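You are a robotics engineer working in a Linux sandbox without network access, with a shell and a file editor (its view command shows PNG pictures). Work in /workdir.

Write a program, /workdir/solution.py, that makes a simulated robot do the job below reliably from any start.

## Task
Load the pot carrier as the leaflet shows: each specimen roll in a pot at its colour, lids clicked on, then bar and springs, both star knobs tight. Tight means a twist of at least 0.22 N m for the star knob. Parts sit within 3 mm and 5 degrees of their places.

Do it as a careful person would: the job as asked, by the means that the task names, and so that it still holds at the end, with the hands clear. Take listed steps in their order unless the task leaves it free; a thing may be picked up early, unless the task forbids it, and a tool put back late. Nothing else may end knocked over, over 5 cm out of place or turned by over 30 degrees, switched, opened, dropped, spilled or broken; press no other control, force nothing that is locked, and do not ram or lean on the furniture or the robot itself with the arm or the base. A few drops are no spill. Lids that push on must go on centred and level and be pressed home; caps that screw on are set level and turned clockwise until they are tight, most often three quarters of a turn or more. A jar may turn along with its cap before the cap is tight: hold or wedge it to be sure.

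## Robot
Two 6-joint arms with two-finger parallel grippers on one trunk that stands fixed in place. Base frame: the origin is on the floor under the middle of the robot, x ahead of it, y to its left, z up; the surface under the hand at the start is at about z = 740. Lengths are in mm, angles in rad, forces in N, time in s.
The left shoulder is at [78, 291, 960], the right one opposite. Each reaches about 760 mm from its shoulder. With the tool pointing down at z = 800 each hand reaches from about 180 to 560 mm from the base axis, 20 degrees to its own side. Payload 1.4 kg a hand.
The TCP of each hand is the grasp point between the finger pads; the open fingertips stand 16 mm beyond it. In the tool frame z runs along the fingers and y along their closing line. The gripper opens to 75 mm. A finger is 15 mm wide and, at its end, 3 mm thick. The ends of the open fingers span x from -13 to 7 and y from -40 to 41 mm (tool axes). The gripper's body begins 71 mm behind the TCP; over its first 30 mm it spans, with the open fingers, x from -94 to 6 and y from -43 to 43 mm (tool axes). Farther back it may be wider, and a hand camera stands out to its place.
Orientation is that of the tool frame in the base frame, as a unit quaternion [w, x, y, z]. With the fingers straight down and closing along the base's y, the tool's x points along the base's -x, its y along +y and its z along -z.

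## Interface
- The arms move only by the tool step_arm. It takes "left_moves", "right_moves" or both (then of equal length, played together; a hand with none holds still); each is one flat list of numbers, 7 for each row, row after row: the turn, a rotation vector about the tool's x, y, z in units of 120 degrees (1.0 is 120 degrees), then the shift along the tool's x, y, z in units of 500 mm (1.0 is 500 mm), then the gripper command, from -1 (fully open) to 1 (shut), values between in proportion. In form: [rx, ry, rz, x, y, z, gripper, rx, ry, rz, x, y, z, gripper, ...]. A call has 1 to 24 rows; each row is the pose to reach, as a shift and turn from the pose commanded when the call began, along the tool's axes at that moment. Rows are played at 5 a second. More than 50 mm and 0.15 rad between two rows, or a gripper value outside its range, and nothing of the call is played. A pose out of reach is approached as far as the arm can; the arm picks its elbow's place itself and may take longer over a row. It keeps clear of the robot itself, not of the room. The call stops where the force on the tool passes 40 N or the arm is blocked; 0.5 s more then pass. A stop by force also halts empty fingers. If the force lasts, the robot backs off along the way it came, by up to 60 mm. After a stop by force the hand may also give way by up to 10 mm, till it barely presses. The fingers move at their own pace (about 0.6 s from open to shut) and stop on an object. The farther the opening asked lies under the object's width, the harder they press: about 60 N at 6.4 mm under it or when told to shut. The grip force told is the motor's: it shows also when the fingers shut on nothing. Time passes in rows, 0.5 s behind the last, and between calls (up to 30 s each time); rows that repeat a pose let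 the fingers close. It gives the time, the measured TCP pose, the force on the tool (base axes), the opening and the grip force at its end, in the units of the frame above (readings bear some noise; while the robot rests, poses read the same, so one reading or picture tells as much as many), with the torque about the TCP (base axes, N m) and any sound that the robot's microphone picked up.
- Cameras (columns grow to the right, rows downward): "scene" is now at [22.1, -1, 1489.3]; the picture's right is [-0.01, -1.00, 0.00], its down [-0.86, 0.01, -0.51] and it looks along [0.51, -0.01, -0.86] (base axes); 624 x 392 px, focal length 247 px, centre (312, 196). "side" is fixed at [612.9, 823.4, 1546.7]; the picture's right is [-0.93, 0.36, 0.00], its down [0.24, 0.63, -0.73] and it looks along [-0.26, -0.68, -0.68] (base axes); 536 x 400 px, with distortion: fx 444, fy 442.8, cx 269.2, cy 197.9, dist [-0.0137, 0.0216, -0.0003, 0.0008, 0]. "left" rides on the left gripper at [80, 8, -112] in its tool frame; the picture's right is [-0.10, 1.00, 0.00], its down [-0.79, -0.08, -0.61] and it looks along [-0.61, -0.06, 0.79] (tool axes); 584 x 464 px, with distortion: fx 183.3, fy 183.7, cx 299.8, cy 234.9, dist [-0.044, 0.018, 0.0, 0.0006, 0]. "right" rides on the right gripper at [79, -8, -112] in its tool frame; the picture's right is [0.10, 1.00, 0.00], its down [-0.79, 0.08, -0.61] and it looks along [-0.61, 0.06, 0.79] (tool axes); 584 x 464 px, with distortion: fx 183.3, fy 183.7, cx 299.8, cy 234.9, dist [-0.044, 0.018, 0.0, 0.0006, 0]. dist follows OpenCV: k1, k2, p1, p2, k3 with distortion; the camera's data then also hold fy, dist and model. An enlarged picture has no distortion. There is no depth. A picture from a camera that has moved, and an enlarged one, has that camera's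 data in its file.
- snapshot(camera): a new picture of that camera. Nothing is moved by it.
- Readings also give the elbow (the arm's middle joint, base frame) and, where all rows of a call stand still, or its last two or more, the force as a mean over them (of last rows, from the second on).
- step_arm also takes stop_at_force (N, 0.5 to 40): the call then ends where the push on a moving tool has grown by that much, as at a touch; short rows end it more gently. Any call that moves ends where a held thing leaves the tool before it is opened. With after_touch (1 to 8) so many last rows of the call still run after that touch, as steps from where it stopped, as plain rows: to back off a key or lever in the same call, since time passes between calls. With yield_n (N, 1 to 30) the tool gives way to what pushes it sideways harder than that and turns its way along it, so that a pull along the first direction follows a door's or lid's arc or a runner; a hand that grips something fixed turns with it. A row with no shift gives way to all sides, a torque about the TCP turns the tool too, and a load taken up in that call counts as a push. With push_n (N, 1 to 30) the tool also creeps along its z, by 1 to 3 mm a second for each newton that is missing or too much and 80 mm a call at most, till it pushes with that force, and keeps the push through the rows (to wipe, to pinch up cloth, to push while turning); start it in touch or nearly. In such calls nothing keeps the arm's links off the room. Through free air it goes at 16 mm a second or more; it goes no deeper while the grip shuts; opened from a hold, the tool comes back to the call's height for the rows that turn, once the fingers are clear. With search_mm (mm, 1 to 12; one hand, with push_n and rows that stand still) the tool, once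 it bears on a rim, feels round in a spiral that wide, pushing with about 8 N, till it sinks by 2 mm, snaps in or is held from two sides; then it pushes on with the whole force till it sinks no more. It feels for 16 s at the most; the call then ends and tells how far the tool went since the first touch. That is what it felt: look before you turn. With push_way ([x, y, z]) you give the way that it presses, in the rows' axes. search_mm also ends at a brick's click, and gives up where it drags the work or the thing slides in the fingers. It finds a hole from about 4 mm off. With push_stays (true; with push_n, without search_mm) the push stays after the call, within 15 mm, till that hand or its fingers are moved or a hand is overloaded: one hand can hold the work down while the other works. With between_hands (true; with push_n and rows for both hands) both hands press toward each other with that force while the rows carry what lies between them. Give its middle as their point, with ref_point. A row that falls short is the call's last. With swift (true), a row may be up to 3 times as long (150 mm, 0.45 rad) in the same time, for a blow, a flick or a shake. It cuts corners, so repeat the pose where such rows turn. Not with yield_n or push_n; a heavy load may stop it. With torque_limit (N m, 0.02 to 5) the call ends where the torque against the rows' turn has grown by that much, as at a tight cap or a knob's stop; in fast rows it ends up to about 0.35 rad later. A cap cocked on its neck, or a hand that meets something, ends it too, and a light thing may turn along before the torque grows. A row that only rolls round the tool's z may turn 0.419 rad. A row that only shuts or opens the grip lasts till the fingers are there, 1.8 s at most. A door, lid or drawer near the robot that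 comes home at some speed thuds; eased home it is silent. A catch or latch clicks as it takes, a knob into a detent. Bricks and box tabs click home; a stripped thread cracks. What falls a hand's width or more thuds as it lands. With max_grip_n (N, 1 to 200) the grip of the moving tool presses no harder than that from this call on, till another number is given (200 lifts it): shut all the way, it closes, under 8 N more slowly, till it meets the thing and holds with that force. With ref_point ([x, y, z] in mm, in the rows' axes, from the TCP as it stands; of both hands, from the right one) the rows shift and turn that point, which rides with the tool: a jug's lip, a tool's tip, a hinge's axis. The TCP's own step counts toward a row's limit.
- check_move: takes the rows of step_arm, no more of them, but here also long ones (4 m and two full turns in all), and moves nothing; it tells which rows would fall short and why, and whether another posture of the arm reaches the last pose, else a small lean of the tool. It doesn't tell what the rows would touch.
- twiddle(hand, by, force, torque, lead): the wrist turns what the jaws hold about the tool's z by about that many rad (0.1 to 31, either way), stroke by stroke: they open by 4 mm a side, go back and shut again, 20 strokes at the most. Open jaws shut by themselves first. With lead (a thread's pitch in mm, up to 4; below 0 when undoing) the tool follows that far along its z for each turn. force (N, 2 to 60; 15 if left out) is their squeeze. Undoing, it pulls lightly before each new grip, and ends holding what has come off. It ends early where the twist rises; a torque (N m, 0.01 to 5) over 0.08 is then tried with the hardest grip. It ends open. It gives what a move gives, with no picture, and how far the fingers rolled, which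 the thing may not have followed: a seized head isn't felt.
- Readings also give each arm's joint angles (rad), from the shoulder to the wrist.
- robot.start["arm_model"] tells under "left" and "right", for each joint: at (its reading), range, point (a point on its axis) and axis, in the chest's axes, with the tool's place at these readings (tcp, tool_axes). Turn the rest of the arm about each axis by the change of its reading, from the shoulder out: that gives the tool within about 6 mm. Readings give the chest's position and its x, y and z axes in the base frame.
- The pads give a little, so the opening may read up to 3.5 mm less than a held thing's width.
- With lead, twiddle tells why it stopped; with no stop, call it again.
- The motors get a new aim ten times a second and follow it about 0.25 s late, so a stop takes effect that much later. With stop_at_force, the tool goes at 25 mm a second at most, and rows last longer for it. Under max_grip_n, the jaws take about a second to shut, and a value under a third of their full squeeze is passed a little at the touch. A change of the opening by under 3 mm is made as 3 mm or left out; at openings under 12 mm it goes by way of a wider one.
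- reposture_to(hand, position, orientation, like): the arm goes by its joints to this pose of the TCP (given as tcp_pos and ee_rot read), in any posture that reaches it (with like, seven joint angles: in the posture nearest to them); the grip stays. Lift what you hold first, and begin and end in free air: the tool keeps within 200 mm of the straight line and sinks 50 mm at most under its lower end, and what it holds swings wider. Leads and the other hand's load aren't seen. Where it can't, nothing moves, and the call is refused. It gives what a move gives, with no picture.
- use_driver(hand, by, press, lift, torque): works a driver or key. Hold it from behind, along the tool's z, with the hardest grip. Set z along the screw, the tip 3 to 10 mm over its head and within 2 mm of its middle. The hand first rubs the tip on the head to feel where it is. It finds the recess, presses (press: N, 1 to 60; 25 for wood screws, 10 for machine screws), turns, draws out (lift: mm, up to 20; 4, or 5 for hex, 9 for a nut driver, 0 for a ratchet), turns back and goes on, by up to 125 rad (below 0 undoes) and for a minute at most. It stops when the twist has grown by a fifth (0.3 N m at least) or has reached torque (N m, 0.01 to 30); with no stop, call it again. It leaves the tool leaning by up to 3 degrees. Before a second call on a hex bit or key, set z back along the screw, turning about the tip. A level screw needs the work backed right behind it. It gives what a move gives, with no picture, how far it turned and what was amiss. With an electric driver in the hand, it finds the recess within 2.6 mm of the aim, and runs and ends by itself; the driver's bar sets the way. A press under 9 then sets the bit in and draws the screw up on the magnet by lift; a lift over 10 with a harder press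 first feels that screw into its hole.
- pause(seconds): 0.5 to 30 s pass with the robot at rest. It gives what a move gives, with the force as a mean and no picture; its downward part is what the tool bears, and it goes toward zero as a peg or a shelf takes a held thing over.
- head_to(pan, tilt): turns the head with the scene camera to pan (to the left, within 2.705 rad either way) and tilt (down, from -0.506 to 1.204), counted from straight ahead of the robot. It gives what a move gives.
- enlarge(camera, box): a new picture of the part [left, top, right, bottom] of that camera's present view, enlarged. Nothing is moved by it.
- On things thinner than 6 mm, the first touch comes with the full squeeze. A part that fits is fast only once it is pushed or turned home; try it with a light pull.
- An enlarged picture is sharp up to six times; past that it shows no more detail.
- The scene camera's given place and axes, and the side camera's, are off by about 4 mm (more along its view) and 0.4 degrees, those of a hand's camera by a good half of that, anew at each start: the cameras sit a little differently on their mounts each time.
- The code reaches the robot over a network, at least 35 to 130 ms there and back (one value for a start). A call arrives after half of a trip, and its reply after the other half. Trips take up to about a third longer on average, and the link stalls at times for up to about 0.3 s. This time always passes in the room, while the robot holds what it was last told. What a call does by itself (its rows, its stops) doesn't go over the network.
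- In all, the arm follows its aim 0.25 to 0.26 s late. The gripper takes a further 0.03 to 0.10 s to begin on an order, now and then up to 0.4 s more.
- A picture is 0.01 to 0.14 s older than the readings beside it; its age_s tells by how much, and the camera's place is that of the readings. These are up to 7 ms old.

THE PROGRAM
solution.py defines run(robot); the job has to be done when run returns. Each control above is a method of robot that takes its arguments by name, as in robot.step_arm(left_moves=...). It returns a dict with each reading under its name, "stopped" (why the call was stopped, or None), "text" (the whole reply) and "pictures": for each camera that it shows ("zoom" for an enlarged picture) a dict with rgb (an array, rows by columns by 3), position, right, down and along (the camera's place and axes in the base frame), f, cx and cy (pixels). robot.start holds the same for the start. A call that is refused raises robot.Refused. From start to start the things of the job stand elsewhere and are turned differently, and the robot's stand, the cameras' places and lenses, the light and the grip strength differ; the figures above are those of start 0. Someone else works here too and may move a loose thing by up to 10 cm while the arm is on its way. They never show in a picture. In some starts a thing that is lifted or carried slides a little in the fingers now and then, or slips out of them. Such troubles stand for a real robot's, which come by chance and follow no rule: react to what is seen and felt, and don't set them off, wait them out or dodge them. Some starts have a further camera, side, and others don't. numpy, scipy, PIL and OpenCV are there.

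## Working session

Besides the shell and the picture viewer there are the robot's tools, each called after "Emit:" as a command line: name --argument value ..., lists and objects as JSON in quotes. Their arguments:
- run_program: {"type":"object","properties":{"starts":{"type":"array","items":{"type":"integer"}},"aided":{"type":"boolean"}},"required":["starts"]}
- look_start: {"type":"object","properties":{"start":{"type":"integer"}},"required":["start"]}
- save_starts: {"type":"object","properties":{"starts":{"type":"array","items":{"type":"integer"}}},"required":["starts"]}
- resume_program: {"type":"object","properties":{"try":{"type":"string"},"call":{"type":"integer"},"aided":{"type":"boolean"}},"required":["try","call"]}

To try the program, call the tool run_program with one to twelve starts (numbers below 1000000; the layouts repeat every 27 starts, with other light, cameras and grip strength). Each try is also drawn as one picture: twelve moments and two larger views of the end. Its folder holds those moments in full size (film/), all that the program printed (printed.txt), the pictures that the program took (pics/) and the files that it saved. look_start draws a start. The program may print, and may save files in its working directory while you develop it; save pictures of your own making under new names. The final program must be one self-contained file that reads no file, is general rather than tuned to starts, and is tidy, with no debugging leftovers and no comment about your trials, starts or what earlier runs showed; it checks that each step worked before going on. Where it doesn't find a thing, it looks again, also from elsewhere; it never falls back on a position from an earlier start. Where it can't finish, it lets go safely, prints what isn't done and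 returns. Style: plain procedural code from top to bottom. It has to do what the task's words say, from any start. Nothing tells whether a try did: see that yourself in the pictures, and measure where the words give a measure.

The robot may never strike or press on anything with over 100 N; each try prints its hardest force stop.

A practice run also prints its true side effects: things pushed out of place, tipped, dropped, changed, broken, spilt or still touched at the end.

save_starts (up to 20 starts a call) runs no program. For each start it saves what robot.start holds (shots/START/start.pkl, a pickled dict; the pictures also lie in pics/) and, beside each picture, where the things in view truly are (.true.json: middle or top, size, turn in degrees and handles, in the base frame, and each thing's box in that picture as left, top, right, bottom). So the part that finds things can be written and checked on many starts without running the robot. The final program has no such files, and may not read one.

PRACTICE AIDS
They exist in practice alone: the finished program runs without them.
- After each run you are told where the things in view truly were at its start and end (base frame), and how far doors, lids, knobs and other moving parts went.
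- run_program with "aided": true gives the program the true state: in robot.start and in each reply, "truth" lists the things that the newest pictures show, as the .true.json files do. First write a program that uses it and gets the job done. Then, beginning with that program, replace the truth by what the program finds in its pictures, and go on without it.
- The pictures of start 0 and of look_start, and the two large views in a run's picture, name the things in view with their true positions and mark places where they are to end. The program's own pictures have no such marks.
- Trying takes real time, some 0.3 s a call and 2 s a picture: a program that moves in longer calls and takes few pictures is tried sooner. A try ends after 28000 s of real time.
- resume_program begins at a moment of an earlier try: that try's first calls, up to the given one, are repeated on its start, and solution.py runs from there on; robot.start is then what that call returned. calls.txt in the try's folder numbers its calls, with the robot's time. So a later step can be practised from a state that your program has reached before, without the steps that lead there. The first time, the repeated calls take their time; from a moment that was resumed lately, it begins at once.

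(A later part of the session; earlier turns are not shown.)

```bash
cd /workdir && ls -la . src dev && wc -l src/*.py
```

```text
.:
total 12524
drwxr-xr-x  8 agent agent    4096 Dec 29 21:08 .
drwxr-xr-x 22 root  root     4096 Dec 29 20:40 ..
drwxr-xr-x  2 agent agent    4096 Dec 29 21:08 dev
-rw-r--r--  1 agent agent     753 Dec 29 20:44 lay.py
-rw-r--r--  1 agent agent 3640566 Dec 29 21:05 m.png
-rw-r--r--  1 agent agent 3855725 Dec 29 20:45 m0.png
-rw-r--r--  1 agent agent 1541803 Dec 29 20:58 m1.png
-rw-r--r--  1 agent agent 3725273 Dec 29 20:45 m2.png
-rwxr-xr-x  1 agent agent     110 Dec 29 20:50 mk.sh
drwxr-xr-x  2 agent agent    4096 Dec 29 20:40 pics
drwxr-xr-x 13 agent agent    4096 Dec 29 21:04 runs
drwxr-xr-x 29 agent agent    4096 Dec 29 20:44 shots
-rw-r--r--  1 agent agent    5477 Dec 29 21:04 solution.py
drwxr-xr-x  2 agent agent    4096 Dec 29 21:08 src
drwxr-xr-x  3 agent agent    4096 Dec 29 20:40 start0

dev:
total 76
drwxr-xr-x 2 agent agent 4096 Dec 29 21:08 .
drwxr-xr-x 8 agent agent 4096 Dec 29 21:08 ..
-rw-r--r-- 1 agent agent  415 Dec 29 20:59 ba2.py
-rw-r--r-- 1 agent agent 1198 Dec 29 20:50 exp1.py
-rw-r--r-- 1 agent agent 2867 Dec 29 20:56 exp2.py
-rw-r--r-- 1 agent agent 1215 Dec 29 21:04 exp3.py
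-rw-r--r-- 1 agent agent 2119 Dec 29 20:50 exp_base.py
-rw-r--r-- 1 agent agent 1917 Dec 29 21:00 fitk.py
-rw-r--r-- 1 agent agent 1846 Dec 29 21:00 geo0.py
-rw-r--r-- 1 agent agent  567 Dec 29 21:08 geo1.py
-rw-r--r-- 1 agent agent  879 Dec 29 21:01 gview.py
-rw-r--r-- 1 agent agent 1120 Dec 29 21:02 gview2.py
-rw-r--r-- 1 agent agent  800 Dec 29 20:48 k0.py
-rw-r--r-- 1 agent agent 2765 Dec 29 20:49 kin.py
-rw-r--r-- 1 agent agent 1640 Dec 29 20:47 lay2.py
-rw-r--r-- 1 agent agent 1085 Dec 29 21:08 lib.py
-rw-r--r-- 1 agent agent  566 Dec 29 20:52 mont.py
-rw-r--r-- 1 agent agent 6227 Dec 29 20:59 sfm.py

src:
total 44
drwxr-xr-x 2 agent agent  4096 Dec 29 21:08 .
drwxr-xr-x 8 agent agent  4096 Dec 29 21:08 ..
-rw-r--r-- 1 agent agent  4517 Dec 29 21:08 a_geometry.py
-rw-r--r-- 1 agent agent  4904 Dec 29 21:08 b_models.py
-rw-r--r-- 1 agent agent 18913 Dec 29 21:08 c_estimate.py
  132 src/a_geometry.py
   93 src/b_models.py
  362 src/c_estimate.py
  587 total
```

```bash
cd /workdir && cat src/a_geometry.py src/b_models.py
```

```text
import itertools

import cv2
import numpy as np
from scipy.spatial.transform import Rotation

cv2.setNumThreads(1)

# ----------------------------------------------------------------------------
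# Frames and arm kinematics (mm, rad)
# ----------------------------------------------------------------------------

SIDE = {"left": 1, "right": -1}
TABLE = 740.0
UP = np.array([0.0, 0.0, 1.0])
POINT_DOWN = np.diag([-1.0, 1.0, -1.0])
LINKS = np.array([[20, 0, 0], [0, 0, 264], [245, 0, 60], [0, 0, -74.07], [0, 0, 0], [-44, 0, -166.23]])
JOINT_AXES = (2, 1, 1, 1, 0, 2)
JOINT_LOW = np.array([-2.5, -1.536, -1.536, -3.107, -1.536, -2.059])
JOINT_HIGH = np.array([2.5, 2.059, 1.483, -0.035, 1.536, 2.059])


def turn(axis, angle):
    c, s = np.cos(angle), np.sin(angle)
    if axis == 0:
        return np.array([[1, 0, 0], [0, c, -s], [0, s, c]])
    if axis == 1:
        return np.array([[c, 0, s], [0, 1, 0], [-s, 0, c]])
    return np.array([[c, -s, 0], [s, c, 0], [0, 0, 1]])


def pose(rotation=np.eye(3), position=(0, 0, 0)):
    result = np.eye(4)
    result[:3, :3], result[:3, 3] = rotation, position
    return result


def shift(x=0.0, y=0.0, z=0.0):
    return pose(position=(x, y, z))


def inverse(frame):
    return pose(frame[:3, :3].T, -frame[:3, :3].T @ frame[:3, 3])


def apply(frame, points):
    return np.asarray(points, float) @ frame[:3, :3].T + frame[:3, 3]


def unit(vector):
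    return vector / (np.linalg.norm(vector, axis=-1, keepdims=True) + 1e-12)


def rotation_of(vector):
    return cv2.Rodrigues(np.array(vector, float))[0]


def vector_of(rotation):
    return Rotation.from_matrix(rotation).as_rotvec()


def small_pose(values):
    return pose(rotation_of(values[3:]), values[:3])


def wrap(angle):
    return (angle + np.pi) % (2 * np.pi) - np.pi


def shoulder(hand):
    return np.array([60.0, 300.0 * SIDE[hand], 960.0])


def bearing(hand, point):
    """Direction in which the arm has to swing to point at a place."""
    return np.arctan2(point[1] - shoulder(hand)[1], point[0] - shoulder(hand)[0])


def chain(hand, q):
    """Tool pose, and a point on and the direction of each joint's axis."""
    point, rotation, points, axes = shoulder(hand), np.eye(3), [], []
    for angle, axis, link in zip(q, JOINT_AXES, LINKS):
        points.append(point)
        axes.append(rotation[:, axis])
        rotation = rotation @ turn(axis, angle)
        point = point + rotation @ link
    return pose(rotation @ POINT_DOWN, point), np.array(points), np.array(axes)


def forward(hand, q):
    return chain(hand, q)[0]


def solve_joints(hand, tool):
    """Joint angles for a tool pose, or None where the arm is too short."""
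    rotation = tool[:3, :3] @ POINT_DOWN
    wrist = tool[:3, 3] - rotation @ LINKS[5] - shoulder(hand)
    yaw = np.arctan2(wrist[1], wrist[0])
    local = turn(2, -yaw) @ rotation
    pitch = np.arctan2(local[0, 2], local[2, 2])
    reach = turn(2, -yaw) @ wrist - turn(1, pitch) @ LINKS[3] - LINKS[0]
    upper, lower = LINKS[1, 2], np.hypot(LINKS[2, 0], LINKS[2, 2])
    cosine = (reach @ reach - upper**2 - lower**2) / (2 * upper * lower)
    if abs(cosine) > 1:
        return None
    bend = np.arccos(cosine)
    lift = np.arctan2(reach[0], reach[2]) - np.arctan2(lower * np.sin(bend), upper + lower * np.cos(bend))
    elbow = bend - np.arctan2(LINKS[2, 0], LINKS[2, 2])
    swing = -np.arcsin(np.clip(local[1, 2], -1, 1))
    return np.array([yaw, lift, elbow, pitch - lift - elbow, swing, np.arctan2(local[1, 0], local[1, 1])])


def joint_room(q):
    """Angle left before the nearest joint stop; negative beyond it."""
    return -1.0 if q is None else float(np.min(np.minimum(q - JOINT_LOW, JOINT_HIGH - q)))


def hand_pose(position, yaw, lean=0.0, cant=0.0):
    """Tool pointing down, leaning about its closing line towards yaw, canted about the line it faces along."""
    return pose(turn(2, yaw) @ turn(0, cant) @ turn(1, -lean) @ POINT_DOWN, position)


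def gravity_torques(tool, points, axes, load):
    """Torque (N m) that the links' weight and a load (kg) put on each joint."""
    centres = np.array([(points[1] + points[2]) / 2, (points[2] + points[3]) / 2, points[3], points[4],
                        apply(tool, [-34, 0, -96]), tool[:3, 3]])
    masses = np.array([1.2, 1.0, 0.35, 0.35, 0.75, load])
    carried = masses * (np.array([1, 2, 3, 4, 5, 5]) >= np.arange(6)[:, None])
    lever = carried @ centres - carried.sum(1)[:, None] * points
    return 9.81e-3 * (axes[:, 1] * lever[:, 0] - axes[:, 0] * lever[:, 1])


# ----------------------------------------------------------------------------
# Shapes of the parts and of the gripper
# ----------------------------------------------------------------------------

COLOURS = ("red", "yellow", "green", "blue")
PLATE_TOP = 10.0
RING_X = (-108.0, -36.0, 36.0, 108.0)
POST_X = (-166.0, 166.0)
POST_TOP = 135.0
HOLE_X = 166.0
SIZE = {  # radius, height
    "pot": (23.0, 80.0), "roll": (15.0, 63.0), "lid": (27.0, 16.0),
    "spring": (8.6, 20.0), "knob": (18.0, 25.0), "bar": (14.0, 14.0),
}
HAND_CAMERA = {}


def circle(radius, z, x=0.0, y=0.0, count=48):
    angles = np.arange(count) * 2 * np.pi / count
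    return np.c_[x + radius * np.cos(angles), y + radius * np.sin(angles), np.full(count, float(z))]


def lathe(profile, x=0.0, y=0.0):
    return np.vstack([circle(radius, z, x, y) for radius, z in profile])


def block(xs, ys, zs):
    return np.array(list(itertools.product(xs, ys, zs)), float)


def shape(points, channel, sign=1, error=0.15, name=""):
    """A convex outline; sign tells if the channel is higher inside (1), lower (-1) or either (0)."""
    return {"points": points, "channel": channel, "sign": sign, "error": error, "name": name}


G = dict(pitch=72., ly=-44., lz=10.3, lw=20., lh=7., sx=172., sy0=-44., sy1=26., sz=12., sr=3.8, ro=28., rzo=26., ri=24.5, rzi=26.,
         px=166., pr=4., ptop=135., pcham=1.2, psh=91., psr=7., mouth=20.8, mz=79.6, potr=23., pot0=1., pot1=79.3,
         lidr=27., lid0=0.5, lid1=14.5, lidr2=25.5, lid2=16., rollr=15., roll1=62.5, spr=8.5, sp0=1.5, sp1=18.5, kr=16.8, k0=15., k1=24.5, hubr=9.,
         bl=182., bw=14., bh=14., hx=166., hr=5., plx=185., ply0=-57., ply1=37., plz=10.)


def shapes_of(kind, colours):
    g = G
    if kind == "carrier":
        xs = np.array([-1.5, -.5, .5, 1.5]) * g["pitch"]
        return ([shape(block((x - g["lw"], x + g["lw"]), (g["ly"] - g["lh"], g["ly"] + g["lh"]), [g["lz"]]), c, name="label") for x, c in zip(xs, colours)]
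                + [shape(circle(g["sr"], g["sz"], x, y), "dark", 1, 0.3, "screw") for x in (-g["sx"], g["sx"]) for y in (g["sy0"], g["sy1"])]
                + [shape(circle(g["ro"], g["rzo"], x), "dark", 0, 0.3, "ringo") for x in xs]
                + [shape(circle(g["ri"], g["rzi"], x), "dark", 0, 0.3, "ringi") for x in xs]
                + [shape(lathe([(g["pr"], g["psh"]), (g["pr"], g["ptop"] - g["pcham"]), (g["pr"] - g["pcham"], g["ptop"])], x), "dark", 0, 0.2, "post") for x in (-g["px"], g["px"])]
                + [shape(circle(g["psr"], g["psh"], x), "dark", 0, 0.5, "shoulder") for x in (-g["px"], g["px"])]
                + [shape(block((-g["plx"], g["plx"]), (g["ply0"], g["ply1"]), [g["plz"]]), "dark", 0, 2, "plate")])
    if kind == "pot":
        return [shape(circle(g["mouth"], g["mz"]), "dark", name="mouth"), shape(lathe([(g["potr"], g["pot0"]), (g["potr"], g["pot1"])]), "dark", 0, 0.3, "pot")]
    if kind == "lid":
        return [shape(lathe([(g["lidr"], g["lid0"]), (g["lidr"], g["lid1"]), (g["lidr2"], g["lid2"])]), "teal", name="lid")]
    if kind == "roll":
        return [shape(lathe([(g["rollr"], 0), (g["rollr"], g["roll1"])]), colours[0], 1, 0.5, "roll")]
    if kind == "spring":
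        return [shape(lathe([(g["spr"], g["sp0"]), (g["spr"], g["sp1"])]), "yellow", 1, 0.3, "spring")]
    if kind == "knob":
        return [shape(lathe([(g["kr"], g["k0"]), (g["kr"], g["k1"])]), "dark", 1, 0.8, "knob")]
    return ([shape(block((-g["bl"], g["bl"]), (-g["bw"], g["bw"]), (0, g["bh"])), "red", name="bar")]
            + [shape(circle(g["hr"], g["bh"], x), "dark", name="hole") for x in (-g["hx"], g["hx"])])


def solids_of(kind):
    """Upright cylinders (x, y, radius, bottom, top) and boxes (low corner, high corner) that fill a part."""
    if kind == "carrier":
        return ([(x, 0, 28, PLATE_TOP, 26) for x in RING_X] + [(x, 0, 7, PLATE_TOP, 91) for x in POST_X]
                + [(x, 0, 4, 91, POST_TOP) for x in POST_X] + [((-185, -57, 0), (185, 37, PLATE_TOP))])
    if kind == "bar":
        return [((-182, -14, 0), (182, 14, 14))]
    if kind == "knob":
        return [(0, 0, 10, 0, 14), (0, 0, 18, 14, 25)]
    return [(0, 0, SIZE[kind][0], 0, SIZE[kind][1])]


# Sections of a finger: tool z, least and greatest tool x, thickness.
FINGER = np.array([[16, -9, 2, 2.5], [0, -21, 5, 6], [-10, -29, 6.5, 9], [-30, -45, 7, 16],
                   [-42, -62, 7, 21], [-50, -94, 7, 23], [-66, -94, 7, 24]], float)


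def gripper_pieces(opening):
    """Convex pieces of the fingers and the gripper's body, in the tool frame."""
    pieces = [block((-94, 6), (-44, 44), (-86, -60)), lathe([(30, -80), (30, -200)], -44)]
    for side in (-1, 1):
        sections = [block((low, high), (side * opening / 2, side * (opening / 2 + thick)), [z])
                    for z, low, high, thick in FINGER]
        pieces += [np.vstack(pair) for pair in zip(sections, sections[1:])]
    return pieces
```

```bash
cd /workdir && cat src/c_estimate.py dev/lib.py dev/exp_base.py dev/exp3.py mk.sh dev/mont.py dev/lay2.py
```

```text
# ----------------------------------------------------------------------------
# What is known: one Kalman filter over the arms' errors, the cameras' mounts
# and the pose of every part
# ----------------------------------------------------------------------------

FLEX = np.radians([0, 0.04, 0.05, 0.33, 0.8, 0])  # rad per N m of gravity torque
PLAY = np.radians([0.06, 0.05, 0.05, 0.06, 0.08, 0.08])
ON_TABLE = np.array([1, 1, 0, 0, 0, 0.0])

belief = {}  # mean, covariance and the named slots in them
arms = {}  # per hand: motor angles, opening, load and the pose last commanded
things = {}  # per part: kind, the frame it hangs on, its nominal pose there, its shapes


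def start_belief():
    belief.update(mean=np.zeros(0), cov=np.zeros((0, 0)), slots={})
    things.clear()
    set_slot("scene", [3, 3, 6, 0.007, 0.007, 0.007])
    for hand in SIDE:
        set_slot((hand, "offset"), np.radians([1, 1, 1, 2, 2, 2.5]))
        set_slot((hand, "flex"), np.radians([0, 0.02, 0.04, 0.12, 0.3, 0]))
        set_slot((hand, "play"), PLAY)
        set_slot((hand, "mount"), [2.5, 2.5, 3, 0.004, 0.004, 0.004])


def set_slot(name, sigmas):
    """Start six values afresh at zero, with these spreads and tied to nothing."""
    if name not in belief["slots"]:
        size = len(belief["mean"])
        belief["slots"][name] = slice(size, size + 6)
        belief["mean"] = np.pad(belief["mean"], (0, 6))
        belief["cov"] = np.pad(belief["cov"], (0, 6))
    slot = belief["slots"][name]
    belief["mean"][slot] = belief["cov"][slot] = belief["cov"][:, slot] = 0
    belief["cov"][slot, slot] = np.diag(np.square(sigmas))


def loosen(name, sigmas):
    slot = belief["slots"][name]
    belief["cov"][slot, slot] += np.diag(np.square(sigmas))


def value(name):
    return belief["mean"][belief["slots"][name]]


def joint_errors(hand, q):
    """True minus read joint angles, and the gravity torques behind the flex."""
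    torques = gravity_torques(*chain(hand, q), arms[hand]["load"])
    return value((hand, "offset")) + (FLEX + value((hand, "flex"))) * torques, torques


def attach(parent, parent_rate, nominal, name):
    """A frame that hangs on another by the six values of a slot, and its twist per unit of the belief."""
    frame = parent @ nominal @ small_pose(value(name))
    axes, rate = frame[:3, :3], parent_rate.copy()
    slot = belief["slots"][name]
    rate[:3, slot] += np.hstack([(parent @ nominal)[:3, :3], np.cross(frame[:3, 3], axes.T).T])
    rate[3:, slot.start + 3:slot.stop] += axes
    return frame, rate


def frame_of(name):
    """Believed pose of the base (None), a tool or a part, and its twist per unit of the belief."""
    rate = np.zeros((6, len(belief["mean"])))
    if name is None:
        return np.eye(4), rate
    if name in things:
        return attach(*frame_of(things[name]["parent"]), things[name]["nominal"], name)
    errors, torques = joint_errors(name, arms[name]["q"])
    tool, points, axes = chain(name, arms[name]["q"] + errors + value((name, "play")))
    screws = np.hstack([np.cross(points, axes), axes]).T
    rate[:, belief["slots"][name, "offset"]] = rate[:, belief["slots"][name, "play"]] = screws
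    rate[:, belief["slots"][name, "flex"]] = screws * torques
    return tool, rate


def where(name):
    return frame_of(name)[0]


def camera_frame(view):
    if view["camera"] in SIDE:
        return attach(*frame_of(view["camera"]), HAND_CAMERA[view["camera"]], (view["camera"], "mount"))
    return attach(*frame_of(None), view["pose"], "scene")


def put(name, parent, nominal, sigmas):
    """Believe a part to be at this pose in its parent's frame."""
    things[name].update(parent=parent, nominal=nominal)
    set_slot(name, sigmas)


def add_thing(name, kind, nominal, sigmas, colours=()):
    things[name] = {"kind": kind, "colours": colours, "shapes": shapes_of(kind, colours), "solids": solids_of(kind)}
    put(name, None, nominal, sigmas)


def correct(prior, information, pull):
    """Set the belief to the prior corrected by a measurement, linearised at the present mean."""
    mean, cov = prior
    posterior = np.linalg.solve(np.eye(len(mean)) + cov @ information, cov)
    belief["cov"] = (posterior + posterior.T) / 2
    belief["mean"] = mean + belief["cov"] @ (pull + information @ (belief["mean"] - mean))


# ----------------------------------------------------------------------------
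# Pictures: outlines of the known shapes are fitted to colour edges
# ----------------------------------------------------------------------------


def make_view(camera, picture):
    """A picture with its lens, scaled so that the grey bench reads 1 in each colour."""
    rgb = picture["rgb"].astype(np.float32)
    sample = rgb[::4, ::4].reshape(-1, 3) + 1
    sample = sample[sample.mean(1) > 0.55 * np.percentile(sample.mean(1), 80)]
    grey = np.ones(3)
    for spread in (0.3, 0.15, 0.08):
        scaled = sample / grey
        plain = np.ptp(scaled, axis=1) < spread * scaled.mean(1)
        grey = np.median(sample[plain], 0) if plain.sum() > 50 else grey
    axes = np.array([picture["right"], picture["down"], picture["along"]]).T
    return {"camera": camera, "rgb": rgb / (grey if grey.max() > 1 else 128).astype(np.float32), "channels": {},
            "pose": pose(Rotation.from_matrix(axes).as_matrix(), picture["position"]),
            "focal": np.array([picture["f"], picture.get("fy", picture["f"])]),
            "centre": np.array([picture["cx"], picture["cy"]]) - 0.5,
            "dist": np.array(picture.get("dist", np.zeros(5)), float), "size": np.array(rgb.shape[1::-1])}


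def channel(view, name):
    """How strongly each pixel shows a colour (or darkness); about 0 on the bench."""
    if name not in view["channels"]:
        red, green, blue = cv2.split(cv2.GaussianBlur(view["rgb"], (0, 0), 0.6))
        light = (red + green + blue) / 3
        chroma = {"red": lambda: red - np.maximum(green, blue),
                  "yellow": lambda: np.minimum(red, green) - blue,
                  "green": lambda: 1.5 * (green - np.maximum(red, blue)),
                  "blue": lambda: 1.3 * (blue - np.maximum(red, green)),
                  "teal": lambda: 1.3 * (np.minimum(green, blue) - red)}
        view["channels"][name] = 1 - light if name == "dark" else np.clip(chroma[name]() / (0.4 + 0.6 * light), 0, 0.9)
    return view["channels"][name]


def to_pixels(view, local):
    """Pixels of points given in the camera's frame."""
    flat = local[..., :2] / np.maximum(local[..., 2:], 1.0)
    k1, k2, p1, p2, k3 = view["dist"]
    x, y = flat[..., 0], flat[..., 1]
    r2 = np.minimum(x * x + y * y, 5.0)
    radial = 1 + r2 * (k1 + r2 * (k2 + r2 * k3))
    bent = np.stack([x * radial + 2 * p1 * x * y + p2 * (r2 + 2 * x * x),
                     y * radial + p1 * (r2 + 2 * y * y) + 2 * p2 * x * y], -1)
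    return bent * view["focal"] + view["centre"]


def on_level(view, camera, pixels, z):
    """Where the rays through these pixels meet a level plane; NaN for rays that miss it."""
    lens = np.array([[view["focal"][0], 0, view["centre"][0]], [0, view["focal"][1], view["centre"][1]], [0, 0, 1]])
    flat = cv2.undistortPoints(np.array(pixels, float).reshape(-1, 1, 2), lens, view["dist"]).reshape(-1, 2)
    rays = np.c_[flat, np.ones(len(flat))] @ camera[:3, :3].T
    length = (z - camera[2, 3]) / np.minimum(rays[:, 2], -1e-6)
    return camera[:3, 3] + rays * np.where((rays[:, 2] < -0.1) & (length > 0), length, np.nan)[:, None]


def sample_at(image, pixels):
    grid = np.asarray(pixels, np.float32).reshape(-1, pixels.shape[-2], 2)
    return cv2.remap(image, grid, None, cv2.INTER_LINEAR, borderMode=cv2.BORDER_REPLICATE).reshape(pixels.shape[:-1])


def in_picture(view, pixels, margin=3):
    return np.all((pixels > margin) & (pixels < view["size"] - 1 - margin), -1)


def outline(view, camera, points):
    """Samples along the outline of convex points: their places, pixels, outward normals and pixel gradients."""
    local = apply(inverse(camera), points)
    if local[:, 2].min() < 15:
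        return None
    order = cv2.convexHull((1000 * local[:, :2] / local[:, 2:]).astype(np.float32), returnPoints=False).ravel()
    corners = local[np.r_[order, order[0]]]
    run = np.r_[0, np.cumsum(np.linalg.norm(np.diff(corners[:, :2] / corners[:, 2:], axis=0), axis=1))] * view["focal"][0]
    if run[-1] < 14 or len(order) < 3:
        return None
    count = int(np.clip(run[-1] / 4, 16, 110))
    marks = (np.arange(count) + 0.5) * run[-1] / count
    index = np.searchsorted(run, marks) - 1
    share = ((marks - run[index]) / (run[index + 1] - run[index]))[:, None]
    near, far = (1 - share) / corners[index, 2:], share / corners[index + 1, 2:]
    local = (near * corners[index] + far * corners[index + 1]) / (near + far)
    pixels = to_pixels(view, local)
    slopes = (to_pixels(view, local[:, None] + 0.01 * np.eye(3)) - pixels[:, None]) / 0.01
    along = unit(np.einsum("ni,nij->nj", corners[index + 1] - corners[index], slopes))
    normals = np.c_[along[:, 1], -along[:, 0]]
    return {"places": apply(camera, local), "pixels": pixels, "normals": normals, "depth": local[:, 2],
            "slopes": camera[:3, :3] @ slopes}


def ray_hits(solid, origin, targets, swell):
    """Whether the stretches from origin to each target pass through a solid (all in the solid's frame)."""
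    rays = targets - origin
    rays = np.where(np.abs(rays) < 1e-9, 1e-9, rays)
    if len(solid) == 2:
        low, high = (np.array(solid[0]) - swell - origin) / rays, (np.array(solid[1]) + swell - origin) / rays
        enter, leave = np.minimum(low, high).max(1), np.maximum(low, high).min(1)
    else:
        x, y, radius, bottom, top = solid
        offset, square = origin[:2] - (x, y), np.sum(rays[:, :2] ** 2, 1)
        middle = -(rays[:, :2] @ offset) / square
        half = middle**2 - (offset @ offset - (radius + swell) ** 2) / square
        half = np.sqrt(np.maximum(half, 0)) - (half < 0)
        low, high = (bottom - origin[2]) / rays[:, 2], (top + swell - origin[2]) / rays[:, 2]
        enter, leave = np.maximum(middle - half, np.minimum(low, high)), np.minimum(middle + half, np.maximum(low, high))
    return (enter < leave) & (leave > 0) & ((1 - enter) * np.linalg.norm(rays, axis=1) > 3 * swell + 2)


def paint(mask, view, local):
    """Fill the outline of convex points, given in the camera's frame."""
    local = local[local[:, 2] > 5]
    if len(local) > 2:
        cv2.fillConvexPoly(mask, cv2.convexHull(np.clip(to_pixels(view, local), -3000, 3000).astype(np.int32)), 1)


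def robot_mask(view, camera):
    """Pixels in which the robot's own hands or arms may hide the bench."""
    mask = np.zeros(view["size"][::-1], np.uint8)
    for hand in SIDE:
        tool = inverse(camera) @ where(hand)
        for piece in gripper_pieces(arms[hand]["opening"]):
            paint(mask, view, apply(tool, piece))
        if hand != view["camera"]:
            points = chain(hand, arms[hand]["q"])[1]
            joints = apply(inverse(camera), [points[0] - 120 * UP, *points[1:5], apply(where(hand), HAND_CAMERA[hand][:3, 3])])
            for start, end, radius in zip(joints, joints[1:], (55, 58, 52, 70, 26)):
                if min(start[2], end[2]) > 60:
                    paint(mask, view, np.vstack([circle(radius, 0, count=12) + joint for joint in (start, end)]))
    reach = int(2 + view["focal"][0] * 0.012)
    return cv2.dilate(mask, cv2.getStructuringElement(cv2.MORPH_ELLIPSE, (2 * reach + 1,) * 2))


def visible_outlines(view, names):
    """The outlines of these parts as they should appear, without the samples that something hides."""
    camera, camera_rate = camera_frame(view)
    frames = {name: frame_of(name) for name in things}
    found = []
    for name in names:
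        frame, rate = frames[name]
        for form in things[name]["shapes"]:
            line = outline(view, camera, apply(frame, form["points"]))
            if line is not None and in_picture(view, line["pixels"]).sum() > 4:
                found.append({**line, "thing": name, "shape": form, "rate": rate - camera_rate, "total": len(line["depth"])})
    if not found:
        return found
    if "mask" not in view:
        view["mask"] = robot_mask(view, camera)
    places, pixels, depth = (np.concatenate([line[key] for line in found]) for key in ("places", "pixels", "depth"))
    owners = np.concatenate([[line["thing"]] * line["total"] for line in found])
    seen = in_picture(view, pixels) & (depth > 45) & (sample_at(view["mask"], pixels) == 0)
    for name, (frame, _) in frames.items():
        check = np.flatnonzero(seen if name == "carrier" else seen & (owners != name))
        origin, targets = apply(inverse(frame), camera[:3, 3]), apply(inverse(frame), places[check])
        for solid in things[name]["solids"]:
            seen[check[ray_hits(solid, origin, targets, -0.8 if name == "carrier" else 1.0)]] = False
    for line, keep in zip(found, np.split(seen, np.cumsum([line["total"] for line in found])[:-1])):
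        for key in ("places", "pixels", "normals", "depth", "slopes"):
            line[key] = line[key][keep]
    return [line for line in found if len(line["depth"]) > 4]


def twist_rows(places, gradients):
    return np.c_[gradients, np.cross(places, gradients)]


def blur_of(view, line):
    """Half the width (px) over which an edge of this outline is judged."""
    return float(np.clip(line["shape"]["error"] * view["focal"][0] / line["depth"].mean(), 1.0, 4.0))


def contrast(view, line, moves):
    """How well an outline, moved by each of these pixel offsets, parts its colour from the surroundings."""
    image, step = channel(view, line["shape"]["channel"]), (0.7 + blur_of(view, line)) * line["normals"]
    pixels = line["pixels"] + moves[:, None]
    return np.clip(sample_at(image, pixels - step) - sample_at(image, pixels + step), -0.1, 0.35).mean(1) / 0.35


def best_move(view, line, spread):
    """The pixel offset at which an outline fits best, within a covariance, and its score."""
    reach = np.minimum(3.5 * np.sqrt(np.diag(spread)), 110)
    step = max(1.0, reach.max() / 30)
    moves = np.stack(np.meshgrid(*[np.arange(-r, r + step, step) for r in reach]), -1).reshape(-1, 2)
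    distance = np.einsum("ni,ij,nj->n", moves, np.linalg.inv(spread), moves)
    moves, distance = moves[distance < 13], distance[distance < 13]
    scores = contrast(view, line, moves)
    best = np.argmax(scores - 0.012 * distance)
    return moves[best], scores[best]


def align_roughly(view, names):
    """Find whole outlines one by one, each narrowing the search for the next."""
    mean = belief["mean"].copy()
    lines = [line for line in visible_outlines(view, names) if line["shape"]["sign"] > 0 and len(line["depth"]) > 0.45 * line["total"]]
    for line in sorted(lines, key=lambda line: (line["shape"]["channel"] == "dark", line["thing"] != "carrier", line["depth"].mean())):
        rows = twist_rows(np.tile(line["places"].mean(0), (2, 1)), line["slopes"].mean(0).T) @ line["rate"]
        noise = np.eye(2) * (1.0 + 0.01 * np.ptp(line["pixels"], axis=0).max() + blur_of(view, line)) ** 2
        spread = rows @ belief["cov"] @ rows.T + noise
        if np.trace(spread) < 2 * np.trace(noise) or np.trace(spread) > 2 * 70**2:
            continue
        move, score = best_move(view, {**line, "pixels": line["pixels"] + rows @ (belief["mean"] - mean)}, spread)
        if score > 0.4:
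            gain = belief["cov"] @ rows.T @ np.linalg.inv(spread)
            belief["mean"] = belief["mean"] + gain @ move
            belief["cov"] = belief["cov"] - gain @ rows @ belief["cov"]


def find_edges(view, line, reach):
    """Offset along each normal to the best edge within reach (px), and that edge's strength."""
    half = blur_of(view, line)
    steps = np.arange(-int(2 * (reach.max() + half)) - 2, int(2 * (reach.max() + half)) + 3) / 2
    image, along = channel(view, line["shape"]["channel"]), line["normals"][:, ::-1] * [-1, 1]
    pixels = line["pixels"][:, None] + steps[:, None] * line["normals"][:, None]
    profile = np.mean([sample_at(image, pixels + side * along[:, None]) for side in (-1, 0, 1)], 0)
    gap = int(round(2 * half))
    drop = profile[:, :-2 * gap] - profile[:, 2 * gap:]
    drop = cv2.blur(drop, (2 * (gap // 2) - 1, 1))
    drop, steps = (drop * line["shape"]["sign"] if line["shape"]["sign"] else np.abs(drop)), steps[gap:-gap]
    left, middle, right = drop[:, :-2], drop[:, 1:-1], drop[:, 2:]
    peaks = (middle >= left) & (middle > right) & (np.abs(steps[1:-1]) <= reach[:, None])
    worth = np.where(peaks, middle * np.exp(-1.2 * (steps[1:-1] / reach[:, None]) ** 2), -1)
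    pick = np.arange(len(drop)), worth.argmax(1)
    fine = (left[pick] - right[pick]) / np.minimum(left[pick] - 2 * middle[pick] + right[pick], -1e-6) / 4
    return steps[1:-1][pick[1]] + np.clip(fine, -0.25, 0.25), np.where(worth[pick] > 0, middle[pick], 0)


def fit_view(view, names, rounds=4):
    """Correct the belief by one picture; returns per part the share of its outline in view and of that found."""
    prior = belief["mean"].copy(), belief["cov"].copy()
    align_roughly(view, names)
    for number in range(rounds):
        lines = visible_outlines(view, names)
        information, pull = np.zeros_like(belief["cov"]), np.zeros_like(belief["mean"])
        for line in lines:
            rows = twist_rows(line["places"], np.einsum("nij,nj->ni", line["slopes"], line["normals"]))
            noise = np.hypot(0.3, line["shape"]["error"] * view["focal"][0] / line["depth"])
            spread = np.sqrt(np.einsum("ni,ij,nj->n", rows, line["rate"] @ belief["cov"] @ line["rate"].T, rows) + 1e-9)
            slack = np.minimum(np.hypot(spread, noise) + 1.0 * 0.4**number, 12)
            line["offset"], strength = find_edges(view, line, 3 * slack + 0.5)
            faint = 0.12 if line["shape"]["sign"] else 0.05
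            line["good"] = (strength > faint) & (np.abs(line["offset"]) < 2.5 * noise + 0.7)
            weights = (strength > faint) / (1 + (line["offset"] / (1.5 * slack)) ** 2) ** 2 / noise**2 * 6 / line["total"]
            line["weights"] = weights = weights * ((strength > faint).mean() > 0.35) * (line["shape"]["sign"] != 0 or number > 0)
            information += line["rate"].T @ (rows.T * weights @ rows) @ line["rate"]
            pull += line["rate"].T @ (rows.T @ (weights * line["offset"]))
        correct(prior, information, pull)
    view["lines"] = lines
    support = {}
    for name in names:
        own = [line for line in lines if line["thing"] == name and line["shape"]["sign"]]
        own = own if name == "carrier" else [line for line in own if line["shape"] is things[name]["shapes"][0]]
        seen = sum(len(line["good"]) for line in own)
        support[name] = (seen / max(sum(line["total"] for line in own), 1), sum(line["good"].sum() for line in own) / max(seen, 1))
    return support


import glob,pickle,sys,time
sys.path.insert(0,'/workdir/dev')
for _f in sorted(glob.glob('/workdir/src/[a-z]_*.py')): exec(compile(open(_f).read(),_f,'exec'))
from mont import mont
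np.set_printoptions(precision=2,suppress=True,linewidth=170)
def readpose(r,h):
    w,x,y,z=r[h+'_ee_rot'];return pose(Rotation.from_quat([x,y,z,w]).as_matrix(),r[h+'_tcp_pos'])
def set_arms(r):
    for h in SIDE:
        q=solve_joints(h,readpose(r,h));a=arms.setdefault(h,{'load':0.,'q':q+1})
        if np.abs(q-a['q']).max()>.004: set_slot((h,'play'),PLAY);a['dir']=np.sign(q-a['q']);a['q']=q
        a['opening']=r[h+'_gripper_width']
def draw(view,scale=1,mask=False):
    im=np.clip(view['rgb']*150,0,255).astype(np.uint8)
    if mask and 'mask' in view: im[...,2]=np.where(view['mask']>0,im[...,2]//2+100,im[...,2])
    im=cv2.resize(im,None,fx=scale,fy=scale,interpolation=cv2.INTER_CUBIC)
    for l in view.get('lines',[]):
        for p,g in zip(l['pixels'],l['good']): cv2.circle(im,tuple(int(x) for x in ((p+.5)*scale-.5)*8),8,(0,255,0) if g else (255,0,255),-1,cv2.LINE_AA,3)
    return im
import pickle,time
np.set_printoptions(precision=2,suppress=True,linewidth=170)
S={}
LOG=[]
def setup(robot):
    S['robot']=robot;S['r']=robot.start
    S['cmd']={h:readpose(robot.start,h) for h in SIDE};S['grip']={h:-1. for h in SIDE}
def keep(r):
    if 'time_s' in r and 'left_tcp_pos' in r: S['r']=r
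    return r
def now(h): return readpose(S['r'],h)
def joints(h): return canon(h,S['r'][h+'_joint angles'])
def row(C,T,g):
    D=np.linalg.inv(C)@T
    return [*(Rot.from_matrix(D[:3,:3]).as_rotvec()/np.radians(120)),*(D[:3,3]/500),g]
def play(h,Ts,g=None,**kw):
    if g is not None: S['grip'][h]=g
    for i in range(0,len(Ts),24):
        part=Ts[i:i+24]
        rows=[float(x) for T in part for x in row(S['cmd'][h],T,S['grip'][h])]
        r=keep(S['robot'].step_arm(**{h+'_moves':rows},**kw))
        S['cmd'][h]=part[-1]
        if r['stopped']: print('STOP',r['stopped']);S['cmd'][h]=now(h);break
    return r
def line(A,B,mm=35,rad=.11):
    w=Rot.from_matrix(A[:3,:3].T@B[:3,:3]).as_rotvec();d=B[:3,3]-A[:3,3]
    n=max(1,int(np.ceil(max(np.linalg.norm(d)/mm,np.linalg.norm(w)/rad))))
    return [pose(A[:3,:3]@Rot.from_rotvec(w*k/n).as_matrix(),A[:3,3]+d*k/n) for k in range(1,n+1)]
def jline(h,A,B,mm=35,rad=.11):
    a,b=ik(h,A),ik(h,B)
    if a is None: a=joints(h)
    for n in range(1,200):
        Ts=[A]+[fk(h,a+(b-a)*k/n) for k in range(1,n+1)]
        if all(len(line(x,y,mm,rad))==1 for x,y in zip(Ts,Ts[1:])): return Ts[1:]
def go(h,T,**kw): return play(h,jline(h,S['cmd'][h],T),**kw)
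def err(h,T):
    M=now(h);return np.r_[M[:3,3]-T[:3,3],np.degrees(Rot.from_matrix(M[:3,:3]@T[:3,:3].T).as_rotvec())]
def pic(cam,box=None,tag=''):
    r=S['robot'].enlarge(camera=cam,box=[float(b) for b in box]) if box is not None else S['robot'].snapshot(camera=cam)
    p=r['pictures']['zoom' if box is not None else cam]
    LOG.append(dict(cam=cam,tag=tag,zoom=box is not None,pic=p,read={k:v for k,v in S['r'].items() if k not in('pictures','text')},cmd=dict(S['cmd'])))
    return p
def radial(h,x,y): return np.arctan2(y-300*SIDE[h],x-60)
def dump(name='log.pkl'): pickle.dump(LOG,open(name,'wb'))
def run(robot):
    setup(robot)
    park={h:fk(h,[SIDE[h]*1.6,-.45,.3,0,0,0]) for h in SIDE}
    for h in SIDE:
        if now(h)[2,3]<1000: go(h,tool([300,300*SIDE[h],1010],0,.05))
        go(h,park[h])
    pan=robot.start['head pan, tilt'][0]
    keep(robot.head_to(pan=pan,tilt=.97))
    pic('scene',tag='survey')
    for x0 in (40,212,384):
        for y0 in (70,170): pic('scene',[x0,y0,x0+200,y0+126],'survey')
    th=robot.start['truth']
    b=[t for t in th if 'bar' in t['name']][0];c=np.array(b['centre'][:2]);c=c+110*c/np.linalg.norm(c)
    for h in SIDE:
        if h=='right' and pan>.6: continue
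        a=radial(h,*c);d=np.hypot(c[0]-60,c[1]-300*SIDE[h])
        for da,r,z,dy,lean in((.45,.7,1020,-.9,.25),(0,.85,960,0,.2),(-.15,.85,980,.9,.5),(.7,.8,960,.2,.1)):
            aa=a+da*SIDE[h];r=min(r*d,470)
            while True:
                T=tool([60+r*np.cos(aa),300*SIDE[h]+r*np.sin(aa),z],aa+dy*SIDE[h],lean)
                if ok(ik(h,T),.05): break
                r-=10
                assert r>100
            go(h,T);pic(h,tag='cal')
            if dy==0: pic(h,[130,30,470,300],'calz')
        pic(h,[225,170,375,289],'fing')
        go(h,park[h])
    LOG[0]['truth']=th
    dump()
#!/bin/bash
# experiment builder
(sed '/^if __name__/,$d' dev/kin.py; cat dev/exp_base.py "$@") > solution.py
import cv2,numpy as np
def mont(ims,cols,name='/workdir/m.png',scale=1.,rgb=True):
    ims=[cv2.resize(i,None,fx=scale,fy=scale,interpolation=cv2.INTER_AREA if scale<1 else cv2.INTER_CUBIC) if scale!=1 else i for i in ims]
    H=max(i.shape[0] for i in ims);W=max(i.shape[1] for i in ims)
    rows=(len(ims)+cols-1)//cols
    out=np.zeros((rows*H,cols*W,3),np.uint8)
    for k,i in enumerate(ims):
        if i.ndim==2: i=np.dstack([i]*3)
        out[k//cols*H:k//cols*H+i.shape[0],k%cols*W:k%cols*W+i.shape[1]]=i
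    cv2.imwrite(name,out[...,::-1] if rgb else out)
import json,glob,pickle,numpy as np,cv2
def truth(s):
    th={}
    for f in glob.glob(f'/workdir/shots/{s%27}/pics/*.true.json'):
        for t in json.load(open(f))['things']:
            th[(t['name'],tuple(t['centre']))]=t
    return list(th.values())
if __name__=='__main__':
  ims=[]
  col={'small':(90,90,90),'red':(0,0,255),'yellow':(0,200,255),'green':(0,160,0),'blue':(255,0,0),'test':(160,160,0),'star':(0,0,0)}
  for s in range(27):
    im=np.full((240,380,3),255,np.uint8)
    P=lambda x,y:(int(210-y/4),int(225-x/4))
    for sy in (300,-300):
        cv2.circle(im,P(60,sy),3,(0,0,0),-1)
        for r in (500,600,700): cv2.circle(im,P(60,sy),r//4,(215,215,215),1)
    rs=[]
    for t in truth(s):
        x,y,z=t['centre']; n=t['name'].split()[0]
        if t['name']=='clamp bar':
            a=np.radians(t['yaw']); cv2.line(im,P(x+182*np.cos(a),y+182*np.sin(a)),P(x-182*np.cos(a),y-182*np.sin(a)),(0,80,255),6)
        else:
            cv2.circle(im,P(x,y),int(t['size'][0]/8),col.get(n,(0,140,200)),-1)
        rs.append((int(min(np.hypot(x-60,y-300),np.hypot(x-60,y+300))),t['name'].split()[-1]))
    rs.sort()
    T=truth(s)
    gaps=sorted((round(np.hypot(*(np.array(a['centre'][:2])-b['centre'][:2]))-a['size'][0]/2-b['size'][0]/2),a['name'].split()[-1],b['name'].split()[-1]) for i,a in enumerate(T) for b in T[:i] if 'bar' not in a['name']+b['name'])
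    print(s,rs[:2],rs[-3:],gaps[:2])
    cv2.putText(im,str(s),(5,20),0,.7,(0,0,255),2); cv2.rectangle(im,(0,0),(379,239),(0,0,0),1)
    ims.append(im)
  ims+= [ims[0]*0]*3
  cv2.imwrite('/workdir/m.png',np.vstack([np.hstack(ims[i:i+5]) for i in range(0,30,5)]))
```

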